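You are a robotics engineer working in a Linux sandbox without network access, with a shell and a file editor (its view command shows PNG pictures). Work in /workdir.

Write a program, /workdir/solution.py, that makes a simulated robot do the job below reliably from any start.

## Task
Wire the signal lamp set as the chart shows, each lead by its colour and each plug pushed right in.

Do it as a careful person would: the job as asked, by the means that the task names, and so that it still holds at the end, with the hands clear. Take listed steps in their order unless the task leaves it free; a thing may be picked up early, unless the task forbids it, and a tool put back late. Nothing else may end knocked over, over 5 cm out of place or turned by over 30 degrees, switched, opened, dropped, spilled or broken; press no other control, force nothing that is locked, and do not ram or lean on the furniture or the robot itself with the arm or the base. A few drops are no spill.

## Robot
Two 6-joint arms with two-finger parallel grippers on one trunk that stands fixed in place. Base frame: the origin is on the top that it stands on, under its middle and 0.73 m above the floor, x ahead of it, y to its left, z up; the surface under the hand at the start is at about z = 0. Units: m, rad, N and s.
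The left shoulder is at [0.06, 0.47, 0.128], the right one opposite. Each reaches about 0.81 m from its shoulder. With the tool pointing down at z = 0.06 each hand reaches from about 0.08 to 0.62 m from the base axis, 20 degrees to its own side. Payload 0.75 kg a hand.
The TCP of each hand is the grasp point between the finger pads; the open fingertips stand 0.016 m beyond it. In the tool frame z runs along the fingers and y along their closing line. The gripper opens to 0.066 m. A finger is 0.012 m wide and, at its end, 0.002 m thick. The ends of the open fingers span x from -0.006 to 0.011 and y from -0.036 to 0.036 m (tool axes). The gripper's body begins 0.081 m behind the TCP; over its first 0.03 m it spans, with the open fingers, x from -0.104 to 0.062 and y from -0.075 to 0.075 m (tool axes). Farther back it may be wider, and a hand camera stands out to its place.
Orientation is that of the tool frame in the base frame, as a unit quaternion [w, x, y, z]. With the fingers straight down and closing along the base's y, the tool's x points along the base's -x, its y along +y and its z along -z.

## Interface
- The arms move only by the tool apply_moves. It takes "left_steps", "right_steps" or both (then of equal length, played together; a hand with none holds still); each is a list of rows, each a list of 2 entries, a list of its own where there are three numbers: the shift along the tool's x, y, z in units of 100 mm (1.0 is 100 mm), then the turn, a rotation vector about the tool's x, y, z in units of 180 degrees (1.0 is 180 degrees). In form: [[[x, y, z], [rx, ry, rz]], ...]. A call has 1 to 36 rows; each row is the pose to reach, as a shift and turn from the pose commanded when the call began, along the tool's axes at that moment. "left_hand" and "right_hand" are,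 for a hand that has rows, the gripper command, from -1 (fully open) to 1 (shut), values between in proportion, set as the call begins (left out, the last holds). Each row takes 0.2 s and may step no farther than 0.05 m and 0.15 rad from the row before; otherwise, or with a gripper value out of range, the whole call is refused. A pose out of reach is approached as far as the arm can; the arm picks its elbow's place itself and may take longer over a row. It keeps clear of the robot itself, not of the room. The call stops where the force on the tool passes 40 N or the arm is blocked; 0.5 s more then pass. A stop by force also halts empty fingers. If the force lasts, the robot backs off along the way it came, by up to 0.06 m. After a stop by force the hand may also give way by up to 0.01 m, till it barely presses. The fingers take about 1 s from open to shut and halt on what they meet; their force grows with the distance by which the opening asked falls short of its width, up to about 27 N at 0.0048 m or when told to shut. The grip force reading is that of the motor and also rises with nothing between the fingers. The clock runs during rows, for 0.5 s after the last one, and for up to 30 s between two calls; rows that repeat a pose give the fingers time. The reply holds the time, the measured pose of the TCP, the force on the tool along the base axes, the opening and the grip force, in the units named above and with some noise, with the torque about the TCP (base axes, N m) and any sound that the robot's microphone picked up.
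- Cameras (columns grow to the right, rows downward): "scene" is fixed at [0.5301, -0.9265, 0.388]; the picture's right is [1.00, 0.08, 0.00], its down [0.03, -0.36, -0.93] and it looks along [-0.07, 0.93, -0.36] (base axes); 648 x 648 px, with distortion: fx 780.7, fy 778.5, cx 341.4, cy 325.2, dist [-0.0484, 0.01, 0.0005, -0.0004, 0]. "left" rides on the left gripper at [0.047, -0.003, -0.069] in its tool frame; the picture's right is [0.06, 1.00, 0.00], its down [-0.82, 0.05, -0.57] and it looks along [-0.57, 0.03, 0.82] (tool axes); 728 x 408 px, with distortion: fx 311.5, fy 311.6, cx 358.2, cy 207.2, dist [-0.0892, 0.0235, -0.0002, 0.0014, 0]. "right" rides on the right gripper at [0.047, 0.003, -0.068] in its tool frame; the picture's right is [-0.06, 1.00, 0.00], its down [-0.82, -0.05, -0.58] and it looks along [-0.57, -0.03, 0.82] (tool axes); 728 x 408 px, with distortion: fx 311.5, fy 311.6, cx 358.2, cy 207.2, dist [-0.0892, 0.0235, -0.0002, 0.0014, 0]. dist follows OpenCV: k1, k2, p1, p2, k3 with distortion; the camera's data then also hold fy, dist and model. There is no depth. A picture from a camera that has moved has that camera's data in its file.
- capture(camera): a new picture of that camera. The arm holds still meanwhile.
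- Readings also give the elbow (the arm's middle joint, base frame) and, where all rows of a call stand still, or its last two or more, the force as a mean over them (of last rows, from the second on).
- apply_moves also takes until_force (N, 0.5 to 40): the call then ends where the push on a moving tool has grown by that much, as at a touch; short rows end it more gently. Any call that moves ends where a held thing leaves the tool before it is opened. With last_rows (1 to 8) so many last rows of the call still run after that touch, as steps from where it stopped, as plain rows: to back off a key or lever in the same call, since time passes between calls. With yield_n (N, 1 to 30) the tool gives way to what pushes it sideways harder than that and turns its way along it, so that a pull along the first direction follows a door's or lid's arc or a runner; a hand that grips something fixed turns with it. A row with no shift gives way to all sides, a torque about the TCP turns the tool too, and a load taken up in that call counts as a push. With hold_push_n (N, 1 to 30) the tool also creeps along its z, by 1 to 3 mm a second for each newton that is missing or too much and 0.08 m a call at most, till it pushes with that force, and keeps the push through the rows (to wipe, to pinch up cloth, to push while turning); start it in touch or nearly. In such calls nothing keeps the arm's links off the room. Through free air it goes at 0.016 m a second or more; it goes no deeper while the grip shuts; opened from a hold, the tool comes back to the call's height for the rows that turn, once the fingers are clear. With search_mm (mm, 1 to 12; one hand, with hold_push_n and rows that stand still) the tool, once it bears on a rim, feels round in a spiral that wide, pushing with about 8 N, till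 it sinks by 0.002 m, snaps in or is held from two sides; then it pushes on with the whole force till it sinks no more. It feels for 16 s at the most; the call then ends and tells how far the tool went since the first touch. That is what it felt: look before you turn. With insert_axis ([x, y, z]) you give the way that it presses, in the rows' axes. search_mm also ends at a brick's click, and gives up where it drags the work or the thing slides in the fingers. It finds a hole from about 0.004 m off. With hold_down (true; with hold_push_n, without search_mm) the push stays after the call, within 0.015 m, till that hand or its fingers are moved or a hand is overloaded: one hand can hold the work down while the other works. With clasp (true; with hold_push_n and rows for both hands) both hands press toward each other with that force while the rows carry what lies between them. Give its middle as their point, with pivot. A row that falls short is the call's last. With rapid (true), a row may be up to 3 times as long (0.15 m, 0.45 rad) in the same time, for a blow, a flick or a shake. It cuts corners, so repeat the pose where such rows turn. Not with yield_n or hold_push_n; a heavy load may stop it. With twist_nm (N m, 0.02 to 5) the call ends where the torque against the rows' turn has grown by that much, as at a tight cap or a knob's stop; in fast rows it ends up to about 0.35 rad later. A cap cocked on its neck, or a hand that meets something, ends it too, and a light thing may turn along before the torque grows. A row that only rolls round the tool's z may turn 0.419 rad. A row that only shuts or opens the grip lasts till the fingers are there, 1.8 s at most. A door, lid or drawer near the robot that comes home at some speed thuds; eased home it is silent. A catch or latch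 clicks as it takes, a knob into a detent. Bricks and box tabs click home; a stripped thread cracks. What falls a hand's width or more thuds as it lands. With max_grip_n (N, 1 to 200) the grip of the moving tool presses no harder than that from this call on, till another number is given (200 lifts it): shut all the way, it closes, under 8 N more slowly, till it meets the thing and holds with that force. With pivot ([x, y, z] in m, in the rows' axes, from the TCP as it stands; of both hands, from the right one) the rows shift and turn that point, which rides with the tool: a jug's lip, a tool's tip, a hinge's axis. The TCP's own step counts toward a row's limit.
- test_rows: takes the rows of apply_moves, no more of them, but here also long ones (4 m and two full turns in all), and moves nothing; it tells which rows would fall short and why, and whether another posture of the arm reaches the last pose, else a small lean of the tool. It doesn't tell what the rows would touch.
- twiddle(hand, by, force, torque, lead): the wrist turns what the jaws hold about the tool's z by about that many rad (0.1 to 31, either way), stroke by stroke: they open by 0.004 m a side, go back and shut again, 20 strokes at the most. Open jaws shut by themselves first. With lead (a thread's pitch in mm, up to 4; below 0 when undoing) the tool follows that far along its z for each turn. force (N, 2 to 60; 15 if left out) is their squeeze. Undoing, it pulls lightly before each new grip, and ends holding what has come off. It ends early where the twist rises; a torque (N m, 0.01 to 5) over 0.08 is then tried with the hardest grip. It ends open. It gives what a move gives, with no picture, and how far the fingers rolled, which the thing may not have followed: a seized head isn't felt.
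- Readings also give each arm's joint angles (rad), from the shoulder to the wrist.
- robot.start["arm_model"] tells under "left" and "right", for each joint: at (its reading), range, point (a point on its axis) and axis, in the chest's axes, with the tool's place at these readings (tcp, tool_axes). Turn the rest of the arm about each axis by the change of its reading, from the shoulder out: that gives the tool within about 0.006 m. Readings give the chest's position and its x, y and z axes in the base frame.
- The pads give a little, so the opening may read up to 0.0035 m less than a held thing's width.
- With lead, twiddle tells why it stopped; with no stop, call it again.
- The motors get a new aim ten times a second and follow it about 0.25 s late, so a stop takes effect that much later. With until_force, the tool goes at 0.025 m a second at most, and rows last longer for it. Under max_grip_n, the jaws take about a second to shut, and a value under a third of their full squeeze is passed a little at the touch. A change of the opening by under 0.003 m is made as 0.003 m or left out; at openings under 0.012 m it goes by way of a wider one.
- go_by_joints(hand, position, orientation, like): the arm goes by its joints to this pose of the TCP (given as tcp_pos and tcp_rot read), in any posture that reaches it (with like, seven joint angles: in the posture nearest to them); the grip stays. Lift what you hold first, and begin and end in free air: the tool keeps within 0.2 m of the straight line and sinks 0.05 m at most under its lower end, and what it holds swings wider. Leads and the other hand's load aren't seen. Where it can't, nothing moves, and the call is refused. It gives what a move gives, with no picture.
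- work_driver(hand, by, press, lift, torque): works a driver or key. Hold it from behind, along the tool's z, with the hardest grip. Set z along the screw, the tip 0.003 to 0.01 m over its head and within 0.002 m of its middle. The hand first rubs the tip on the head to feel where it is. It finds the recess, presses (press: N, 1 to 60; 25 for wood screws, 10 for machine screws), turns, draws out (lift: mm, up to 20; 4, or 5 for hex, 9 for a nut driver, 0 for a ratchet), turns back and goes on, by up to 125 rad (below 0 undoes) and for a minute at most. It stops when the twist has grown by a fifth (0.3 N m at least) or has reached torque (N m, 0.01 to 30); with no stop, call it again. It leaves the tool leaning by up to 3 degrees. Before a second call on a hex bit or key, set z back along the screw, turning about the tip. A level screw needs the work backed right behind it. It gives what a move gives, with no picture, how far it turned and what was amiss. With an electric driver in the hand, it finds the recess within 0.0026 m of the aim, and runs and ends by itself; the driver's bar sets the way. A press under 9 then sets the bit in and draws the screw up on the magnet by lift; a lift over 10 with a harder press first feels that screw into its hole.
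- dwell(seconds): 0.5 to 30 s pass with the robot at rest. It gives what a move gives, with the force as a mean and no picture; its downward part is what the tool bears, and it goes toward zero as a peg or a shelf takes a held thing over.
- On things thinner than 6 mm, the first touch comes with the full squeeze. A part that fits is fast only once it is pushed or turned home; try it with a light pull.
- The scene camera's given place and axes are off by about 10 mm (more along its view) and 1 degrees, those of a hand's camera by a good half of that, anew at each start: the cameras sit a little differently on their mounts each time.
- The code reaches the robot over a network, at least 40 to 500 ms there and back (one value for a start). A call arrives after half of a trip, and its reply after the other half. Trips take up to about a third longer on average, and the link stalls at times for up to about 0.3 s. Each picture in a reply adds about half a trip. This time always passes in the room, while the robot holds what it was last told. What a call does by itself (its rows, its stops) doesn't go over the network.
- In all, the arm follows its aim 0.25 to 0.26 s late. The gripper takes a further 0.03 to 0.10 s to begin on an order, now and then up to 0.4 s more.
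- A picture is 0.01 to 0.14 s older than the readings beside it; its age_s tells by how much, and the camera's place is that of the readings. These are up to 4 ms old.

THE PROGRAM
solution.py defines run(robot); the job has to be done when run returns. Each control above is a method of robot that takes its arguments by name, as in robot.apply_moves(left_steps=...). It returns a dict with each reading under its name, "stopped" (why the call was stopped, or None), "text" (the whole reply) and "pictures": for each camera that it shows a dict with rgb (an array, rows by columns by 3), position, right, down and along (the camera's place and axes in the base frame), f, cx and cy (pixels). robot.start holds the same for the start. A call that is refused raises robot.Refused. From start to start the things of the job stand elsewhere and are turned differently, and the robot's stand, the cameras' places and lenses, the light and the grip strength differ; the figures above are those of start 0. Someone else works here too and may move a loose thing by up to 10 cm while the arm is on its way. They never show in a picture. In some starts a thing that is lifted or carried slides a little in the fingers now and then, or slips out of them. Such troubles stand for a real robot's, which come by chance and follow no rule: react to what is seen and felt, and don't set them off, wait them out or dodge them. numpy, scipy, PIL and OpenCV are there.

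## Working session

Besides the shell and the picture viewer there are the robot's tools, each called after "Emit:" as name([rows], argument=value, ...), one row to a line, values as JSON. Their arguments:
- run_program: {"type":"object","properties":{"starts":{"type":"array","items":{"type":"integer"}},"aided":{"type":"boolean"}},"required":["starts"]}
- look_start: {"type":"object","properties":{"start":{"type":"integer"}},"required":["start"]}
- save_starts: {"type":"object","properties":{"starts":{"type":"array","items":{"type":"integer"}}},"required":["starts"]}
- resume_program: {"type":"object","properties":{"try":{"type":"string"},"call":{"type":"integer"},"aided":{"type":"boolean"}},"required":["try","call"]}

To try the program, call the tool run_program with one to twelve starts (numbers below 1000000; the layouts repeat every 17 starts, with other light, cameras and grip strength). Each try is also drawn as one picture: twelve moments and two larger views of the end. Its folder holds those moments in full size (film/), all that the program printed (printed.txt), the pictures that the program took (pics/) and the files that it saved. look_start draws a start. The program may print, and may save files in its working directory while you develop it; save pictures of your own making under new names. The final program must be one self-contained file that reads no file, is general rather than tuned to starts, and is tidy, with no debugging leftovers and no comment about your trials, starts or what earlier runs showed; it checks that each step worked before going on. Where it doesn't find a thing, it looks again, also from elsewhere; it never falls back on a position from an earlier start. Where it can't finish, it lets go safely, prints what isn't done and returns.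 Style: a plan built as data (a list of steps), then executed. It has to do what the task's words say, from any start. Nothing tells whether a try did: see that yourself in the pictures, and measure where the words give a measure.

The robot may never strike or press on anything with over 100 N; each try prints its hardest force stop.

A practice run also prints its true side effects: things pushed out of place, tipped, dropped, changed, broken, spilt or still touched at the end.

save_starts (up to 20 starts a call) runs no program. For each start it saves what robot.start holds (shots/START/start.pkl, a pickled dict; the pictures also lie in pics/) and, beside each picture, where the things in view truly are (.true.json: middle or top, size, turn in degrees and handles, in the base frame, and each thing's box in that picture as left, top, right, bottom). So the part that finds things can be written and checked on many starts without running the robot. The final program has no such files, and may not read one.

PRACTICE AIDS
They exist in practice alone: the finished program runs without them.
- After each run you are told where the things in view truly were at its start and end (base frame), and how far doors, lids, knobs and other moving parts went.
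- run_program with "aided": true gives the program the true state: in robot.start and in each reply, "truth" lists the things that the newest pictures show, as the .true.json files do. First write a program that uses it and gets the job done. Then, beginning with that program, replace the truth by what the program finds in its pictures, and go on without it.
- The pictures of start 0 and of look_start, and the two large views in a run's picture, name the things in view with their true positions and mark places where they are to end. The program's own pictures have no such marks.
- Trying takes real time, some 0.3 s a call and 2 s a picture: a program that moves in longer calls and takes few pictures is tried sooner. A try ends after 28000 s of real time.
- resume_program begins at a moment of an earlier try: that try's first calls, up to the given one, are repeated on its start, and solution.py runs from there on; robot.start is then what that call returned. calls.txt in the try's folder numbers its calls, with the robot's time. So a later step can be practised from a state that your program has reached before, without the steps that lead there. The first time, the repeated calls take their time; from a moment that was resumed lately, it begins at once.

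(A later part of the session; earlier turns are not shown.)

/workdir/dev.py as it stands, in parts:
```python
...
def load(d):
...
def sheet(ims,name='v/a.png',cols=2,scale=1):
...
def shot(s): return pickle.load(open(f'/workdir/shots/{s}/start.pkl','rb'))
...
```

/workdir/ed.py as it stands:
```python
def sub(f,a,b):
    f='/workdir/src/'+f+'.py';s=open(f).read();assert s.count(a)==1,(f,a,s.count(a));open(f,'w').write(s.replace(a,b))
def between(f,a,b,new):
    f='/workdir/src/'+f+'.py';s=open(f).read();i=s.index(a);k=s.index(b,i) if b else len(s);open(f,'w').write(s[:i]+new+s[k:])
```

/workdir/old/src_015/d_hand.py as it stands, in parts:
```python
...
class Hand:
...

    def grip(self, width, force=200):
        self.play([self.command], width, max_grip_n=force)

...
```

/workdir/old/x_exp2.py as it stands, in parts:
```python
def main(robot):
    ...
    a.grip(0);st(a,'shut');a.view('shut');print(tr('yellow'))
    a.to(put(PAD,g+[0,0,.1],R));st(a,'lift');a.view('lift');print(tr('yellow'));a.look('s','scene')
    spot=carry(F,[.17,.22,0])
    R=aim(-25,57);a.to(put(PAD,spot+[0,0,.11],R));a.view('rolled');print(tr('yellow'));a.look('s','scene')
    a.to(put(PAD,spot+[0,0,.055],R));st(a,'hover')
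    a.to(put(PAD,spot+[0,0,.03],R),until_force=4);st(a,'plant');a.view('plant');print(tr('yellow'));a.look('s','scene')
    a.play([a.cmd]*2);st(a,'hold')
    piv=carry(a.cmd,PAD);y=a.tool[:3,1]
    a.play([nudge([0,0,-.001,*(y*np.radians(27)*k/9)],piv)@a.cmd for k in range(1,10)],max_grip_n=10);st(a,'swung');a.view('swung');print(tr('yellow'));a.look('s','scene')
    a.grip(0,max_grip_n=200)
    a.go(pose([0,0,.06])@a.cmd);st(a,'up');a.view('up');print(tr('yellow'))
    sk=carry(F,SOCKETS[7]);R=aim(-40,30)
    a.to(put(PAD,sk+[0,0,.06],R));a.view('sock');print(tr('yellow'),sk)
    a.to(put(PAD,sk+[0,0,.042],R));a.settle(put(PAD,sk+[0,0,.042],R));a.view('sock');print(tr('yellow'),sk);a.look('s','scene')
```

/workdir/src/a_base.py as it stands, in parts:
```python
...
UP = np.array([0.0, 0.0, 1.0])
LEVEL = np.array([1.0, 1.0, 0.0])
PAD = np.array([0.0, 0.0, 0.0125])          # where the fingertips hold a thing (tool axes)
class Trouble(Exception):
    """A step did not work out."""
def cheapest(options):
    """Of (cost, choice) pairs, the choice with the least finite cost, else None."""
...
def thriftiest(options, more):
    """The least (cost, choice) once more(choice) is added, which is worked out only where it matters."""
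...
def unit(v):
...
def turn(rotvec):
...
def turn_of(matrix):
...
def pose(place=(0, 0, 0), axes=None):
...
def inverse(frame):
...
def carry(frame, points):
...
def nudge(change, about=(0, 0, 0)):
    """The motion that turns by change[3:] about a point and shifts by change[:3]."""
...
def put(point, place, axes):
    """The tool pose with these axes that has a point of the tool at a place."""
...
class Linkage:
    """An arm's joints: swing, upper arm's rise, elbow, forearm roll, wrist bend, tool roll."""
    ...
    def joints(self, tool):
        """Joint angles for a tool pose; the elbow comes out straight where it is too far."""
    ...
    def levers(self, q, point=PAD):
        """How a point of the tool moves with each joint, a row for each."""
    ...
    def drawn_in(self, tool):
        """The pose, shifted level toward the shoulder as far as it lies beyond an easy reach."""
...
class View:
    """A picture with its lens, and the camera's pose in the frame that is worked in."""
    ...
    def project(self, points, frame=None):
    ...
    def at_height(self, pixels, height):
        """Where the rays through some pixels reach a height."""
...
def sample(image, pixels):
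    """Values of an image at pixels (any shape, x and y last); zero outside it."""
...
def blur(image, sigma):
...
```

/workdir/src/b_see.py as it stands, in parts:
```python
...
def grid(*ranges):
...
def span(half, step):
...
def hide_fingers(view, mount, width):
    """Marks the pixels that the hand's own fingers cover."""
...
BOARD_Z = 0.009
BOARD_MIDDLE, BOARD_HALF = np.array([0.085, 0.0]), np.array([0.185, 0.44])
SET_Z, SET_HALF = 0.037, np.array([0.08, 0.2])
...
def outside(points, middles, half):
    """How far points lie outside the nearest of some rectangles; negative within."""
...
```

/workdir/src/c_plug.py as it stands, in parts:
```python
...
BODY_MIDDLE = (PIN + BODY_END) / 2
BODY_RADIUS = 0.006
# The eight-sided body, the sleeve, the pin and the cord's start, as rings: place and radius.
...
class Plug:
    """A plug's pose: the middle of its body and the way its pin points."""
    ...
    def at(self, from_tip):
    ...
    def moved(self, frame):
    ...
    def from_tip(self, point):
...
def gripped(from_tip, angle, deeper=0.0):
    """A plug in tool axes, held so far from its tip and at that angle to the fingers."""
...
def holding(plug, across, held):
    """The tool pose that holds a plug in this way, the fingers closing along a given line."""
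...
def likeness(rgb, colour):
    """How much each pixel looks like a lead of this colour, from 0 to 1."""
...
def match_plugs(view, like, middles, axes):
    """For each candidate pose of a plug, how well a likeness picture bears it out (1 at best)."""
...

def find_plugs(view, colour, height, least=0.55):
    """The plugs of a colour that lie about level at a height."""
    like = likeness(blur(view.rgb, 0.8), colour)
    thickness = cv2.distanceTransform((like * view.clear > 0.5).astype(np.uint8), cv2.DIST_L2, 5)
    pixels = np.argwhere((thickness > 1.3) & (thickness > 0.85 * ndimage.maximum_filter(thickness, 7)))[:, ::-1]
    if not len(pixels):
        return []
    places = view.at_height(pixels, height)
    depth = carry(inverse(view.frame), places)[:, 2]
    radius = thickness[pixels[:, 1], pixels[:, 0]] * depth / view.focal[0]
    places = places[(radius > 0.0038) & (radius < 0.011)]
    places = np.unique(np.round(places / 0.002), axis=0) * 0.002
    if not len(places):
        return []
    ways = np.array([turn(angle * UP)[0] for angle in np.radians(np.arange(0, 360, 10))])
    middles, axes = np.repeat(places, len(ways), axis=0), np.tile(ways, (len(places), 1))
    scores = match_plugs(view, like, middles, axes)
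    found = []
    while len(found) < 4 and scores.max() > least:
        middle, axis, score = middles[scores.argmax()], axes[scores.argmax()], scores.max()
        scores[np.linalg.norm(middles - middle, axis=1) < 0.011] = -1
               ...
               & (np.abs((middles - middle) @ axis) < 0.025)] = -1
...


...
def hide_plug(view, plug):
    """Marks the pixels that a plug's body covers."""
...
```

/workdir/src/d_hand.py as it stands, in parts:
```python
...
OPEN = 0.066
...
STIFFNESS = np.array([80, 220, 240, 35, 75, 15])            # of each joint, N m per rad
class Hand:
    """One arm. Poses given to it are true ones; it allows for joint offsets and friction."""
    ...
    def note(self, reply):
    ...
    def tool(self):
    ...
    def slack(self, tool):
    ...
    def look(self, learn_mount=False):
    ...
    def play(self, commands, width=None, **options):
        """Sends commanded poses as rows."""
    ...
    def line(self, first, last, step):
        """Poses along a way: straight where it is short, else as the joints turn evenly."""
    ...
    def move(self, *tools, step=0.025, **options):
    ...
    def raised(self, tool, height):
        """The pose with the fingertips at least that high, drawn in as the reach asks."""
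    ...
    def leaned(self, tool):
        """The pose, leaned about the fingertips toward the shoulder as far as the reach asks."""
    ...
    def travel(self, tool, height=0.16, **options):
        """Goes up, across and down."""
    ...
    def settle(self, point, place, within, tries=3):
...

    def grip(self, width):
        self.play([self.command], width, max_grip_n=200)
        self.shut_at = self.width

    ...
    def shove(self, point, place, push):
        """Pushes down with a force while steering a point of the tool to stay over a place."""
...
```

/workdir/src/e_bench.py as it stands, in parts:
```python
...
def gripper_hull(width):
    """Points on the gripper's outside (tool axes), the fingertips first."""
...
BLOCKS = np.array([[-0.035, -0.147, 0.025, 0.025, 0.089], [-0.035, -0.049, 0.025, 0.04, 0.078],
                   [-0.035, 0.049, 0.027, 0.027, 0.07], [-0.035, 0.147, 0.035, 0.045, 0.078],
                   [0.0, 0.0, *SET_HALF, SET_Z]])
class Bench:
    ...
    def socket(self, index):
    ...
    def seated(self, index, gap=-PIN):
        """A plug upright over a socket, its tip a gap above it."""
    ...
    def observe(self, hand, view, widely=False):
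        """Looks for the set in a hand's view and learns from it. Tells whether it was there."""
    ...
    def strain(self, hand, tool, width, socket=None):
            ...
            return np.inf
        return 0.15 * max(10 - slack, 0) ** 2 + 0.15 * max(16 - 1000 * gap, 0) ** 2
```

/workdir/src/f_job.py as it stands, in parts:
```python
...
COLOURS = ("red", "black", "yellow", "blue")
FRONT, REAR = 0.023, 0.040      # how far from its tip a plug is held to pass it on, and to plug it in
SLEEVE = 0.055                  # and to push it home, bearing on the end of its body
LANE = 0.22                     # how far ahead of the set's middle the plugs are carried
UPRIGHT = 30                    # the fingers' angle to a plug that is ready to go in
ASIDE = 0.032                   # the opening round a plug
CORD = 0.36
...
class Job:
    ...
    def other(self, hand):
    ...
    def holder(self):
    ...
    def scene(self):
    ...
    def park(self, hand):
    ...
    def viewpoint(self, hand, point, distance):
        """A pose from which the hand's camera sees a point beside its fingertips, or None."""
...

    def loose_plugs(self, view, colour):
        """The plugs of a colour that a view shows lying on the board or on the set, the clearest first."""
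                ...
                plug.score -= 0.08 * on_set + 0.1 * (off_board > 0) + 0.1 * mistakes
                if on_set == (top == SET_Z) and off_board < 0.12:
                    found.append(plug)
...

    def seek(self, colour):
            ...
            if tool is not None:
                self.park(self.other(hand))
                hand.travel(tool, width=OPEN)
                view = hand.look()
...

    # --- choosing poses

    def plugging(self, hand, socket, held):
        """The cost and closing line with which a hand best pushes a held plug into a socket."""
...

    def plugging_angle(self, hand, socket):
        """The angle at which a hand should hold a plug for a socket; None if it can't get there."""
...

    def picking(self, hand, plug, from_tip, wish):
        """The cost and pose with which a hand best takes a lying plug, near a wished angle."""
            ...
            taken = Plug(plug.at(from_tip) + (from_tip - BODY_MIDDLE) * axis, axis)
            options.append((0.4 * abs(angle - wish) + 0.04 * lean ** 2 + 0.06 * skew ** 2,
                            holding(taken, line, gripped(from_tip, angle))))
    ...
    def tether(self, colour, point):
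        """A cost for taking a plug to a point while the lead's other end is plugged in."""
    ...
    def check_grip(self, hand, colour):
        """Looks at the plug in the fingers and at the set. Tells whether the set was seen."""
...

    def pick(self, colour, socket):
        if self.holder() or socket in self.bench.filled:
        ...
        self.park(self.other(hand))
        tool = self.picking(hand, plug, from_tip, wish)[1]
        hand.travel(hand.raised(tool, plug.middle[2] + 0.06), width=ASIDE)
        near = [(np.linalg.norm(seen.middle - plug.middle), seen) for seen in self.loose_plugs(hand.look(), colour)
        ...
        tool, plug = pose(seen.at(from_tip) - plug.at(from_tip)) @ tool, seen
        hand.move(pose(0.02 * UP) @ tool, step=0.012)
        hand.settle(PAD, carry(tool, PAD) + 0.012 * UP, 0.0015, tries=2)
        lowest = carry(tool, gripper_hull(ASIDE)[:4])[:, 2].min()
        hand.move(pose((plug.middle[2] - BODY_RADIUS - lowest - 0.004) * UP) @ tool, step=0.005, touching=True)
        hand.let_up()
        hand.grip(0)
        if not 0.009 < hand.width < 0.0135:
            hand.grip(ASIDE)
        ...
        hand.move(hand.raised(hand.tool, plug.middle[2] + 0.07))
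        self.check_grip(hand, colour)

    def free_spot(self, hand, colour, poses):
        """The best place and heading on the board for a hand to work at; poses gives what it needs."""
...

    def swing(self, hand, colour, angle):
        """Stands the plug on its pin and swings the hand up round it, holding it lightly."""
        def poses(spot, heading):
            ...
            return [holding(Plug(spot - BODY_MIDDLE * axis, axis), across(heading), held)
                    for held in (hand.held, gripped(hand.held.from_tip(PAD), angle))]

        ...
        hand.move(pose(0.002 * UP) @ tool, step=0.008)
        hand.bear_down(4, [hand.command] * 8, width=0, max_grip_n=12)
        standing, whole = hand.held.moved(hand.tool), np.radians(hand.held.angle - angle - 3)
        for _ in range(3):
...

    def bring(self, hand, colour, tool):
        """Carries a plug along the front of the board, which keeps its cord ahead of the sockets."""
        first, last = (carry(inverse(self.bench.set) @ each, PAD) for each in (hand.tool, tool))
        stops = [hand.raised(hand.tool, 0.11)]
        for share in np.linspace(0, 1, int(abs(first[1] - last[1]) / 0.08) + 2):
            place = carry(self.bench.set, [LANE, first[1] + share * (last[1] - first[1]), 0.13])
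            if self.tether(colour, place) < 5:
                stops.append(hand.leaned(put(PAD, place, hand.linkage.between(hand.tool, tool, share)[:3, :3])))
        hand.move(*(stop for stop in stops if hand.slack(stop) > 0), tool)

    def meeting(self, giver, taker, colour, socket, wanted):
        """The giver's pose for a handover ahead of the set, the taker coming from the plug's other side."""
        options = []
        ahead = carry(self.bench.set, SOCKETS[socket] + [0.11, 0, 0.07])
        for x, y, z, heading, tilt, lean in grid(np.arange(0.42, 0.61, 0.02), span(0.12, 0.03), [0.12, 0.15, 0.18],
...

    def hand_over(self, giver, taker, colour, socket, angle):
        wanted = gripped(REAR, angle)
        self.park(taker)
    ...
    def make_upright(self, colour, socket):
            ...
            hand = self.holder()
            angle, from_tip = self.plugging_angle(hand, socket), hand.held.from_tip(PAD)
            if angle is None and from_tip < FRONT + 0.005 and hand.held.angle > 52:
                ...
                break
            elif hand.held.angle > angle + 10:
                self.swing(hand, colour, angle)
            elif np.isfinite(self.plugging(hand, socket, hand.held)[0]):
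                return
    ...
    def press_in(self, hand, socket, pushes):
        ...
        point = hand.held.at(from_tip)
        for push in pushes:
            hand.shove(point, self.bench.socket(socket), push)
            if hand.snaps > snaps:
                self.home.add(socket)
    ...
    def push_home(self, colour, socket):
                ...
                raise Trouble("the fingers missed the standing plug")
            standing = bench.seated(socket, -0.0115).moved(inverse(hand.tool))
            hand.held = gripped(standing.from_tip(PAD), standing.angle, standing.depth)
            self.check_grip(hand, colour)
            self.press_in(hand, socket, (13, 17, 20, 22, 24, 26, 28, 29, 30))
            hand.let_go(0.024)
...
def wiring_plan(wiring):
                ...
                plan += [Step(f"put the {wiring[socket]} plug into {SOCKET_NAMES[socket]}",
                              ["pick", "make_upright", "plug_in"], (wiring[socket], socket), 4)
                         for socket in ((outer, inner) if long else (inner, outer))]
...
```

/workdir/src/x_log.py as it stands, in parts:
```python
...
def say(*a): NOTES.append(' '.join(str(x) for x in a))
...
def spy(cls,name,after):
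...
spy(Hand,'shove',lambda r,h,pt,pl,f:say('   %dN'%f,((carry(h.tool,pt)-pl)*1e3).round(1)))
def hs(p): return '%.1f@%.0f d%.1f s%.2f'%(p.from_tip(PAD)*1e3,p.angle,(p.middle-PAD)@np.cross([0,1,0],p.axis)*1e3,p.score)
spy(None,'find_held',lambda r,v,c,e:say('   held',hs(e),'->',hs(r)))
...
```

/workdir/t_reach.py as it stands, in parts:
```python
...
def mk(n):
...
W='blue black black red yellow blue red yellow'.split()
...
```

```bash
cd /workdir
cat > t1.py <<'E'
from dev import *
M=pickle.load(open('runs/023_start12/moves.pkl','rb'));S=shot(12);side='left'
L=Linkage(S['arm_model'][side],np.array(S['chest position']))
def P(r):w,x,y,z=r[side+'_tcp_rot'];return pose(r[side+'_tcp_pos'],Rotation.from_quat([x,y,z,w]).as_matrix())
class R:
    start=S
    def capture(s,camera):return S
h=Hand(R(),side);C=h.read.copy();rows=[]
for m in M:
    if m['side']!=side:continue
    if m['n']>=186:break
    s=m['args'][side+'_steps'][-1];C=C@nudge([*np.array(s[0])/10,*np.array(s[1])*np.pi]);r=m['reply'];h.note(dict(r,text=''))
    q=L.joints(h.read);d=L.joints(C)-q;T=L.tool(q)
    Jw=np.array([turn_of(L.tool(q+e)@inverse(T)) for e in np.eye(6)*1e-5])/1e-5
    tau=-(L.levers(q,[0,0,0])@r[side+'_ft_force']+Jw@r[side+'_wrist_torque'])
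    rows.append((d,tau,q));
    if 116<=m['n']<=122 or 161<=m['n']<=169:print(m['n'],m['tag'][-7:],np.degrees(q).round(),np.degrees(d).round(2),np.degrees(tau/STIFFNESS).round(2))
D,Ta,Q=map(np.array,zip(*rows));ok=Q[:,2]>.6
for k in range(6):
    A=np.c_[Ta[ok,k],np.ones(ok.sum())];c=np.linalg.lstsq(A,D[ok,k],rcond=None)[0];print(k,'K',round(1/c[0]),'bias',np.degrees(c[1]).round(2),'res',np.degrees((D[ok,k]-A@c).std()).round(2),'tau',np.percentile(Ta[:,k],[10,90]).round(2))
E
python t1.py; python - <<'E'
from dev import *
a=load('runs/023_start3');b=load('runs/023_start12')
sheet([a[24]['pic']['rgb'],a[27]['pic']['rgb'],b[41]['pic']['rgb'],b[42]['pic']['rgb']],scale=.8)
E
```

```text
116 pick [-29.  34.  37.   1.  81. 158.] [-0.1   1.56 -0.01  0.63 -0.49  0.02] [ 0.25  0.33 -0.18  0.2  -0.05  0.  ]
118 r/bring [-23.  34.  38. -30.  50.  -5.] [ 0.31  1.8   0.8  -0.14 -0.56  0.12] [-0.57  0.13  0.22 -0.26  0.85 -0.41]
119 r/bring [ -20.   13.   21.  -93.   59. -168.] [-0.24  0.84  1.5  -0.84  0.01  1.22] [ 1.22 -0.37  0.03 -0.15 -1.48 -0.31]
120 r/bring [-23.  10.  18. -94.  57.  37.] [-0.28  1.36  1.74 -0.97  0.2   2.23] [ 0.1  -0.17  0.02 -0.03 -0.55  0.02]
121 r/bring [-27.  23.  41. -89.  53. 134.] [-0.22  1.63  0.37  0.25 -0.11 -0.17] [-1.22  0.36  0.09  0.26  1.19 -0.  ]
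161 /travel [-23.  21.  17. -26.  83.  79.] [-0.09  1.48  2.85  0.38 -2.15  0.89] [ 0.56  0.08 -0.35  0.06 -1.52  0.16]
163 pick [-23.  21.  23. -25.  77.  82.] [ 0.16  0.73  1.45  0.28 -1.16  0.63] [ 0.7   0.25 -0.49  0.   -1.58  0.  ]
164 e/shift [-23.  20.  21. -25.  77.  82.] [-0.02  0.71  1.32  0.29 -0.87  0.51] [ 0.24  0.37 -0.55 -0.43 -1.64 -0.05]
165 e/shift [-23.  20.  23. -25.  77.  82.] [-0.11  1.85  1.03  0.31 -0.9   0.41] [ 0.38  0.42 -0.27 -0.14 -0.33 -0.03]
166 pick [-23.  20.  24. -26.  75.  83.] [ 0.16  0.48  1.46  0.1  -1.    0.48] [ 0.35  0.   -0.1   0.07 -0.41  0.14]
167 /let_up [-23.  20.  23. -27.  76.  83.] [-0.07  1.37  1.68  0.18 -1.43  0.21] [ 0.3   0.25 -0.38 -0.36 -1.1  -0.3 ]
168 ck/grip [-23.  20.  22. -27.  76.  83.] [-0.15  1.36  2.18  0.15 -1.34  0.58] [-0.45 -0.28  0.29  0.06  0.68  0.02]
169 ck/grip [-23.  20.  22. -27.  76.  83.] [-0.16  1.34  2.14  0.15 -1.32  0.56] [-0.19 -0.2   0.24  0.2   0.6  -0.06]
0 K -1134 bias -0.21 res 0.21 tau [-0.64  0.9 ]
1 K 230 bias 0.36 res 0.6 tau [-3.1   1.26]
2 K 340 bias 0.17 res 0.34 tau [-2.04  2.8 ]
3 K 82 bias 0.4 res 0.33 tau [-0.24  0.3 ]
4 K 379 bias -0.24 res 0.32 tau [-1.84  1.33]
5 K 17 bias -0.07 res 0.33 tau [-0.07  0.05]
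```

View /workdir/v/a.png

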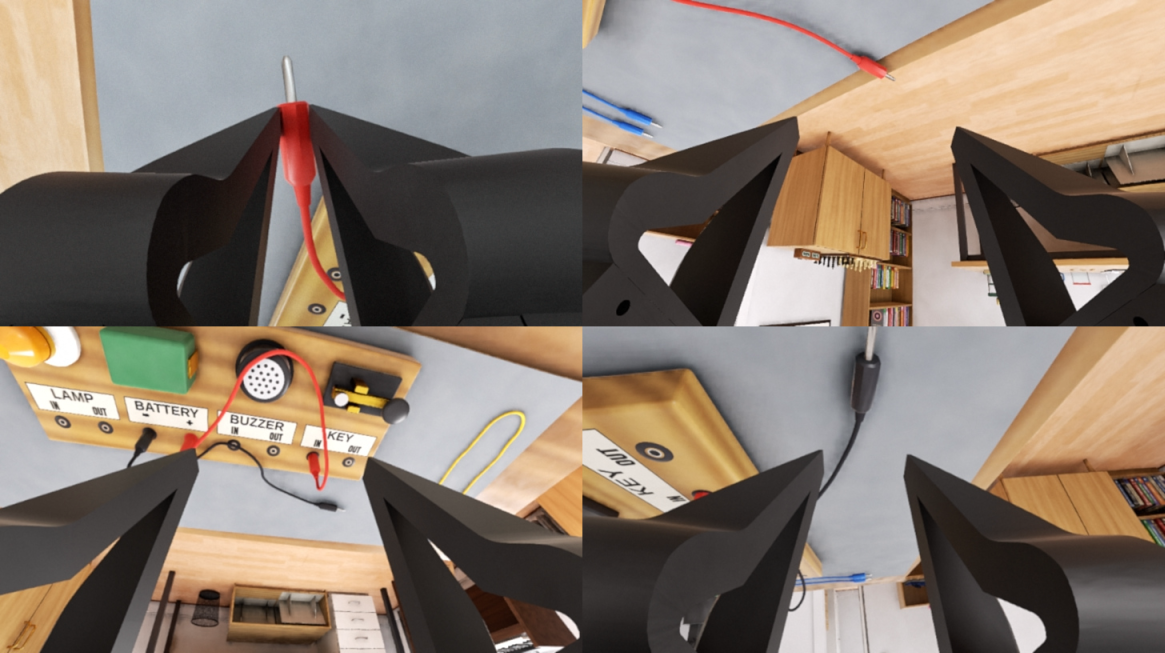

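```bash
cd /workdir
python - <<'E'
from ed import *
sub('f_job','["pick", "make_upright", "plug_in"]','["pick", "make_upright", "plug_in", "push_home"]')
sub('e_bench',"        return 0.15 * max(10 - slack, 0) ** 2 + 0.15 * max(16 - 1000 * gap, 0) ** 2","        elbow = np.degrees(hand.linkage.joints(tool)[2])\n        return np.maximum([10 - slack, 16 - 1000 * gap, 40 - elbow], 0) ** 2 @ [0.15, 0.15, 0.07]")
sub('f_job',"0.04 * lean ** 2 + 0.06 * skew ** 2","0.025 * lean ** 2 + 0.06 * skew ** 2")
sub('f_job',"        hand.travel(hand.raised(tool, plug.middle[2] + 0.06), width=ASIDE)","        hand.travel(hand.linkage.drawn_in(pose(0.02 * UP) @ tool @ pose([0, 0, -0.04])), width=ASIDE)")
between('f_job',"        lowest = carry(tool, gripper_hull(ASIDE)","        hand.grip(0)",'''        lowest = carry(tool, gripper_hull(NARROW)[:4])[:, 2].min()
        hand.move(pose((plug.middle[2] - BODY_RADIUS - lowest) * UP) @ tool, step=0.005, width=NARROW, touching=True)
        hand.shove(PAD, carry(tool, PAD), 3)
''')
sub('f_job',"ASIDE = 0.032                   # the opening round a plug","ASIDE, NARROW = 0.032, 0.023    # openings round a plug")
between('f_job','    def bring(','    def meeting(','''    def bring(self, hand, colour, tool):
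        """Carries a plug along the front of the board, which keeps its cord ahead of the sockets."""
        first, last = (carry(inverse(self.bench.set) @ each, PAD)[1] for each in (hand.tool, tool))
        stops = [hand.raised(hand.tool, 0.1)]
        for share in np.linspace(0, 1, int(abs(first - last) / 0.08) + 1, endpoint=False):
            y = first + share * (last - first)
            place = carry(self.bench.set, [np.interp(abs(y), *LANE), y, 0.12])
            between = hand.linkage.between(hand.tool, tool, share)
            q = hand.linkage.joints(hand.leaned(put(PAD, place, between[:3, :3])))
            if self.tether(colour, place) < 1:
                stops.append(hand.linkage.tool([*q[:5], hand.linkage.joints(between)[5]]))
        hand.move(*(stop for stop in stops if hand.slack(stop) > 0), tool)

''')
sub('f_job',"LANE = 0.22                     # how far ahead of the set's middle the plugs are carried","LANE = [0.05, 0.22], [0.16, 0.21]       # along the row of sockets, how far ahead the plugs are carried")
sub('f_job','''        self.check_grip(hand, colour)
        return carry(hand.tool, hand.held.at(0))[2] < SET_Z - 0.002
''','''        held = hand.held
        self.check_grip(hand, colour)
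        seen, hand.held = carry(hand.tool, hand.held.at(0)), held
        return carry(hand.tool, tip)[2] < SET_Z - 0.0025 and np.linalg.norm((seen - bench.socket(socket)) * LEVEL) < 0.004
''')
sub('f_job','''            standing = bench.seated(socket, -0.0115).moved(inverse(hand.tool))
            hand.held = gripped(standing.from_tip(PAD), standing.angle, standing.depth)
            self.check_grip(hand, colour)
''','''            hand.held = bench.seated(socket, -0.0115).moved(inverse(hand.tool))
''')
sub('f_job','''        for push in pushes:
            hand.shove(point, self.bench.socket(socket), push)
''','''        outward = unit((self.bench.socket(socket) - hand.linkage.shoulder) * LEVEL)
        for push, sway in zip(pushes, (0, 0, 0, 0, -1, 1, 0, -1.5, 1.5, 0)):
            hand.shove(point, self.bench.socket(socket) + 0.001 * sway * outward, push)
''')
sub('f_job',"(13, 17, 20, 22, 24, 26, 28, 29, 30)","(13, 17, 20, 23, 24, 25, 27, 27, 27, 30)")
sub('f_job',"hand.held.angle - angle - 3)","hand.held.angle - angle + 5)")
sub('f_job',"max_grip_n=12","max_grip_n=10")
sub('f_job',"elif hand.held.angle > angle + 10:","elif hand.held.angle > angle + 11:")
sub('f_job',"if on_set == (top == SET_Z) and off_board < 0.12:","if on_set == (top == SET_Z) and off_board < 0.12 and outside(place, BLOCKS[:4, :2], BLOCKS[:4, 2:4]) > 0.005:")
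E
grep -n "whole" src/f_job.py; cat > t1.py <<'E'
exec(open('t_reach.py').read().split('\nif __name__')[0])
for n in range(17):
    j=mk(n);o=[]
    for s in (3,6,2,1,4,7,0,5):
        h=j.hands[W[s] in('red','blue')];a=j.plugging_angle(h,s);t=''
        if a is None:h=j.other(h);a=j.plugging_angle(h,s);t='*'
        c,l=j.plugging(h,s,gripped(.038,a));o.append('%d%s:%d c%.0f e%.0f'%(s,t,a,c,np.degrees(h.linkage.joints(holding(j.bench.seated(s),l,gripped(.038,a)))[2])));j.bench.filled[s]=W[s]
    print(n,*o,sep=' | ')
E
python t1.py
```

```text
257:        standing, whole = hand.held.moved(hand.tool), np.radians(hand.held.angle - angle + 5)
260:            hand.bear_down(5, [nudge([0, 0, 0, *first[:3, 1] * whole * k / 18], carry(first, PAD)) @ first
0 | 3:30 c1 e81 | 6*:30 c4 e58 | 2*:30 c2 e89 | 1*:30 c2 e99 | 4:30 c1 e52 | 7:30 c3 e69 | 0:30 c1 e108 | 5:30 c6 e41
1 | 3:30 c1 e75 | 6*:30 c4 e68 | 2*:30 c2 e83 | 1*:30 c2 e94 | 4:30 c1 e62 | 7:30 c3 e78 | 0:30 c1 e102 | 5*:30 c4 e70
2 | 3*:30 c1 e83 | 6*:30 c4 e98 | 2:34 c17 e74 | 1*:30 c2 e59 | 4:30 c1 e93 | 7:30 c3 e105 | 0:30 c1 e71 | 5*:30 c4 e99
3 | 3:30 c1 e43 | 6*:30 c4 e84 | 2*:30 c2 e49 | 1*:30 c2 e62 | 4:30 c1 e73 | 7:30 c3 e93 | 0:30 c1 e72 | 5*:30 c4 e79
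4 | 3:30 c1 e58 | 6*:30 c4 e77 | 2*:30 c2 e66 | 1*:30 c2 e78 | 4:30 c1 e71 | 7:30 c3 e87 | 0:30 c1 e88 | 5*:30 c4 e78
5 | 3:30 c1 e57 | 6*:30 c4 e68 | 2*:30 c2 e58 | 1*:30 c2 e68 | 4:30 c1 e48 | 7:30 c3 e81 | 0:30 c1 e75 | 5*:30 c4 e56
6 | 3:30 c1 e76 | 6*:30 c4 e55 | 2*:30 c2 e82 | 1*:30 c2 e91 | 4:30 c2 e44 | 7:30 c3 e68 | 0:30 c1 e99 | 5:30 c6 e41
7 | 3:30 c1 e44 | 6*:30 c4 e90 | 2*:30 c2 e50 | 1*:30 c2 e62 | 4:30 c1 e77 | 7:30 c3 e99 | 0:30 c1 e72 | 5*:30 c4 e83
8 | 3:30 c1 e71 | 6*:30 c4 e55 | 2*:30 c2 e81 | 1*:30 c2 e93 | 4:30 c1 e56 | 7:30 c3 e64 | 0:30 c1 e102 | 5*:30 c4 e66
9 | 3:30 c1 e58 | 6*:30 c4 e74 | 2*:30 c2 e66 | 1*:30 c2 e78 | 4:30 c1 e67 | 7:30 c3 e84 | 0:30 c1 e87 | 5*:30 c4 e75
10 | 3:30 c1 e68 | 6*:30 c4 e56 | 2*:30 c2 e72 | 1*:30 c2 e82 | 4:30 c2 e41 | 7:30 c3 e69 | 0:30 c1 e89 | 5*:30 c4 e52
11 | 3:30 c1 e46 | 6*:30 c4 e61 | 2*:30 c2 e59 | 1*:30 c2 e73 | 4:30 c1 e64 | 7:30 c3 e70 | 0:30 c1 e84 | 5*:30 c4 e73
12 | 3:30 c1 e74 | 6*:30 c4 e59 | 2*:30 c2 e82 | 1*:30 c2 e93 | 4*:30 c4 e51 | 7:30 c3 e70 | 0:30 c1 e102 | 5*:30 c4 e64
13 | 3:30 c1 e50 | 6*:30 c4 e77 | 2*:30 c2 e56 | 1*:30 c2 e68 | 4:30 c1 e66 | 7:30 c3 e87 | 0:30 c1 e77 | 5*:30 c4 e73
14 | 3:30 c1 e68 | 6*:30 c4 e63 | 2*:30 c2 e75 | 1*:30 c2 e85 | 4:30 c1 e54 | 7:30 c3 e74 | 0:30 c1 e94 | 5*:30 c4 e64
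15 | 3:30 c1 e79 | 6*:30 c4 e62 | 2*:30 c2 e84 | 1*:30 c2 e93 | 4:30 c1 e47 | 7:30 c3 e74 | 0:30 c1 e100 | 5:30 c5 e49
16 | 3:30 c1 e71 | 6*:30 c4 e79 | 2*:30 c2 e75 | 1*:30 c2 e85 | 4:30 c1 e65 | 7:30 c3 e90 | 0:30 c1 e93 | 5*:30 c4 e72
```

```bash
cd /workdir && python - <<'E'
from ed import *
between('f_job','    def plugging_angle','    def picking','''    def suits(self, hand, socket):
        """Whether a hand gets at a socket with ease, or at least as well as the other."""
        own, others = (self.plugging(each, socket, gripped(REAR, UPRIGHT))[0] for each in (hand, self.other(hand)))
        return own <= max(others, 8)

''')
between('f_job','    def loose_plugs','    # --- choosing poses','''    def lying_about(self, view, find, colour, radius):
        """What a finder sees of a lead, lying on the board or on the set; the clearest first."""
        for index in self.bench.filled:
            hide_plug(view, self.bench.seated(index))
        found = []
        for top in (BOARD_Z, SET_Z):
            for part in find(view, colour, top + radius):
                place = carry(inverse(self.bench.set), part.middle)
                on_set, off_board = outside(place, [[0, 0]], SET_HALF) < 0, outside(place, [BOARD_MIDDLE], BOARD_HALF)
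                mistakes = sum(np.linalg.norm(part.middle - other) < 0.02 for other in self.mistaken)
                part.score -= 0.08 * on_set + 0.1 * (off_board > 0) + 0.15 * mistakes
                if on_set == (top == SET_Z) and off_board < 0.12 and outside(place, BLOCKS[:4, :2], BLOCKS[:4, 2:4]) > 0.005:
                    found.append(part)
        return sorted(found, key=lambda part: -part.score)

    def loose_plugs(self, view, colour):
        loose = 2 - list(self.bench.filled.values()).count(colour)
        return self.lying_about(view, find_plugs, colour, BODY_RADIUS)[:loose] if loose else []

    def board_views(self, likely):
        """Views of the board from above, of some likely places first."""
        rest = [carry(self.bench.set, [x, y * side, BOARD_Z])
                for x, y in ((0.14, 0.3), (0.13, 0.09), (0.0, 0.3), (0.02, 0.1)) for side in (1, -1)]
        for place in likely + rest:
            hand = self.hands[int(place[1] < 0)]
            tool = self.viewpoint(hand, place, 0.27)
            if tool is not None:
                self.park(self.other(hand))
                hand.travel(tool, width=OPEN)
                view = hand.look()
                self.bench.observe(hand, view)
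                yield view

    def seek(self, colour):
        """Looks over the board, where the lead was last seen first, till a loose plug shows."""
        view, before = self.scene(), self.lying[colour]
        self.lying = {each: self.loose_plugs(view, each) for each in COLOURS}
        best = []
        for number, view in enumerate(self.board_views([plug.middle for plug in self.lying[colour] + before])):
            best = max(self.loose_plugs(view, colour), best, key=lambda plugs: plugs[0].score if plugs else 0)
            if best and best[0].score > 0.72 - 0.03 * number:
                break
        self.lying[colour] = [plug for plug in best if plug.score > max(best[0].score - 0.2, 0.45)]

''')
between('f_job','    def pick(','        self.park(self.other(hand))\n        tool = self.picking','''    def pinch(self, hand, tool, ground, force=200):
        """Comes down round a lying thing and closes the fingers with their tips on the ground."""
        hand.move(pose(0.02 * UP) @ tool, step=0.012)
        hand.settle(PAD, carry(tool, PAD) + 0.012 * UP, 0.0015, tries=2)
        lowest = carry(tool, gripper_hull(NARROW)[:4])[:, 2].min()
        hand.move(pose((ground - lowest) * UP) @ tool, step=0.005, width=NARROW, touching=True)
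        hand.shove(PAD, carry(tool, PAD), 3)
        hand.grip(0, force)

    def fetch(self, colour, socket):
        """Takes a lead lightly by its cord and draws it out onto the open board."""
        bench, likely = self.bench, [plug.middle for plug in self.lying[colour]]
        end = (likely + [bench.socket(socket)])[0]
        for view in self.board_views(likely):
            options = [(400 * abs(np.linalg.norm(piece.middle - end) - 0.06) - 60 * piece.score,
                        (hand, Plug(piece.middle, piece.axis * np.sign(piece.axis @ (piece.middle - hand.linkage.shoulder)))))
                       for piece in self.lying_about(view, find_cords, colour, CORD_RADIUS)[:20] for hand in self.hands
                       if np.linalg.norm(piece.middle - hand.linkage.shoulder) < 0.74]
            choice = thriftiest(options, lambda choice: self.picking(*choice, BODY_MIDDLE, 70)[0])[1]
            if choice is not None:
                break
        else:
            raise Trouble(f"no part of the {colour} lead can be taken")
        hand, piece = choice
        self.mistaken.append(piece.middle)
        tool = self.picking(hand, piece, BODY_MIDDLE, 70)[1]
        self.park(self.other(hand))
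        hand.travel(hand.raised(tool, piece.middle[2] + 0.05), width=ASIDE)
        self.pinch(hand, tool, piece.middle[2] - CORD_RADIUS, force=2.5)
        taken, end = carry(inverse(bench.set), [piece.middle, end])
        way = ([0.16, 0.28 * hand.sign, 0] - end) * LEVEL
        goal = np.clip(taken + unit(way) * np.clip(np.linalg.norm(way), 0.1, 0.18), [0.12, -0.38, 0], [0.22, 0.38, 1])
        hand.move(hand.raised(hand.tool, taken[2] + 0.025),
                  hand.leaned(put(PAD, carry(bench.set, goal + 0.025 * UP), tool[:3, :3])), step=0.012)
        hand.grip(ASIDE)
        hand.move(hand.raised(hand.tool, 0.12))

    def choose_plug(self, colour, socket):
        """The hand, plug and hold for a socket. A plug that is hidden or lies badly is drawn out first."""
        for most in (50, 70, 100, 200):
            self.seek(colour)
            options = []
            for hand in self.hands:
                from_tip, wish, extra = (REAR, 55, 0) if self.suits(hand, socket) else (FRONT, 80, 25)
                for plug in self.lying[colour]:
                    cost, tool = self.picking(hand, plug, from_tip, wish)
                    if cost < most:
                        nearness = 300 * np.linalg.norm(plug.middle - self.bench.socket(socket))
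                        options.append((cost + extra + nearness, (hand, plug, from_tip, tool)))
            if options:
                return cheapest(options)
            self.fetch(colour, socket)
        raise Trouble(f"no hand can take the {colour} plug")

    def pick(self, colour, socket):
        if self.holder() or socket in self.bench.filled:
            return
        hand, plug, from_tip, tool = self.choose_plug(colour, socket)
''')
sub('f_job',"        tool = self.picking(hand, plug, from_tip, wish)[1]\n","")
between('f_job',"        hand.move(pose(0.02 * UP) @ tool, step=0.012)\n        hand.settle(PAD, carry(tool, PAD) + 0.012 * UP, 0.0015, tries=2)\n        lowest = carry(tool, gripper_hull(NARROW)[:4])[:, 2].min()\n        hand.move(pose((plug","        if not 0.009 < hand.width","        self.pinch(hand, tool, plug.middle[2] - BODY_RADIUS)\n")
sub('d_hand',"    def grip(self, width):\n        self.play([self.command], width, max_grip_n=200)","    def grip(self, width, force=200):\n        self.play([self.command], width, max_grip_n=force)")
between('f_job',"            angle, from_tip = self.plugging_angle","            elif np.isfinite(self.plugging(hand",'''            suits, from_tip = self.suits(hand, socket), hand.held.from_tip(PAD)
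            if not suits and from_tip < 0.029 and hand.held.angle > 48:
                self.hand_over(hand, self.other(hand), colour, socket)
            elif not (suits and 0.027 < from_tip < 0.048 and 8 < hand.held.angle < 78):
                break
            elif hand.held.angle > UPRIGHT + 11:
                self.swing(hand, colour)
''')
sub('f_job',"def hand_over(self, giver, taker, colour, socket, angle):\n        wanted = gripped(REAR, angle)","def hand_over(self, giver, taker, colour, socket):\n        wanted = gripped(max(REAR, giver.held.from_tip(PAD) + 0.015), UPRIGHT, 0.001)")
sub('f_job',"def swing(self, hand, colour, angle):","def swing(self, hand, colour):")
sub('f_job',"gripped(hand.held.from_tip(PAD), angle))","gripped(hand.held.from_tip(PAD), UPRIGHT))")
sub('f_job',"hand.held.angle - angle + 5","hand.held.angle - UPRIGHT + 5")
sub('c_plug',"BODY_RADIUS = 0.006","BODY_RADIUS, CORD_RADIUS = 0.006, 0.002")
between('c_plug','def find_plugs','    scores = match_plugs(view, like, middles','''def ridges(view, like, height, radii):
    """Level poses, in all headings, along the middle of what is alike and about so thick."""
    thickness = cv2.distanceTransform((like * view.clear > 0.5).astype(np.uint8), cv2.DIST_L2, 5)
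    pixels = np.argwhere((thickness > 1.3) & (thickness > 0.85 * ndimage.maximum_filter(thickness, 7)))[:, ::-1]
    places = view.at_height(pixels, height) if len(pixels) else np.zeros((0, 3))
    radius = thickness[pixels[:, 1], pixels[:, 0]] * carry(inverse(view.frame), places)[:, 2] / view.focal[0]
    places = np.unique(np.round(places[(radius > radii[0]) & (radius < radii[1])] / 0.002), axis=0) * 0.002
    ways = np.array([turn(angle * UP)[0] for angle in np.radians(np.arange(0, 360, 10))])
    return np.repeat(places, len(ways), axis=0), np.tile(ways, (len(places), 1))


def find_cords(view, colour, height):
    """Short straight pieces of a cord of a colour, as if they lay at a height."""
    like = likeness(blur(view.rgb, 0.6), colour) * view.clear
    middles, axes = ridges(view, like, height, (0.0008, 0.0036))
    probes = grid(span(0.016, 0.004), [-0.006, 0, 0.006])
    points = middles[:, None] + probes[:, :1] * axes[:, None] + probes[:, 1:] * np.cross(UP, axes)[:, None]
    scores = sample(like, view.project(points)) @ np.tile([-1, 1, -1], 9) / 9 if len(points) else np.zeros(1)
    found = []
    while scores.max() > 0.7:
        found.append(Plug(middles[scores.argmax()], axes[scores.argmax()], scores.max()))
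        scores[np.linalg.norm(middles - found[-1].middle, axis=1) < 0.02] = -1
    return found


def find_plugs(view, colour, height, least=0.55):
    """The plugs of a colour that lie about level at a height."""
    like = likeness(blur(view.rgb, 0.8), colour)
    middles, axes = ridges(view, like, height, (0.0038, 0.011))
    if not len(middles):
        return []
''')
sub('x_log',"def hs(p)","spy(Job,'choose_plug',lambda r,j,*a:say('   pick',r[0].side,r[2],'q',np.degrees(r[0].linkage.joints(r[3])).round(),'lean %.0f'%np.degrees(np.arcsin(r[3][2,1]))))\ndef hs(p)")
E
cat > t1.py <<'E'
exec(open('t_reach.py').read().split('\nif __name__')[0])
import time
ims=[]
for d,n,i,c in(('runs/023_start3',3,27,'red'),('runs/023_start12',12,41,'black'),('runs/018_start1',1,70,'black'),('runs/023_start12',12,29,'yellow')):
    e=load(d)[i];j=mk(n);j.bench.set=e['set'];j.bench.filled=e['filled'];v=View(e['pic'],e['tool']@e['mount']);hide_fingers(v,e['mount'],e['width'])
    t=time.time();P=j.lying_about(v,find_cords,c,CORD_RADIUS);im=v.rgb.astype('u1');print(len(P),time.time()-t)
    for p in P:
        cs=[j.picking(h,Plug(p.middle,p.axis*np.sign(p.axis@(p.middle-h.linkage.shoulder))),BODY_MIDDLE,70)[0] for h in j.hands if np.linalg.norm(p.middle-h.linkage.shoulder)<.74]
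        a,b=v.project([p.middle-.007*p.axis,p.middle+.007*p.axis]).astype(int);cv2.line(im,tuple(a),tuple(b),(0,255,0),1);cv2.putText(im,'%.0f'%min(cs+[999]),tuple(a+5),0,.35,(0,0,255))
    print(time.time()-t,[[round(j.picking(h,p,FRONT,80)[0],0) for h in j.hands] for p in j.loose_plugs(v,c)]);ims.append(im[:260])
sheet(ims,scale=.9)
E
python t1.py
```

```text
6 0.04962325096130371
1.6247973442077637 [[inf, inf]]
5 0.05994439125061035
3.489584445953369 [[np.float64(16.0), inf]]
3 0.04780936241149902
1.3686976432800293 [[np.float64(13.0), inf]]
7 0.03633928298950195
0.7311732769012451 [[np.float64(6.0), inf], [np.float64(4.0), inf]]
```

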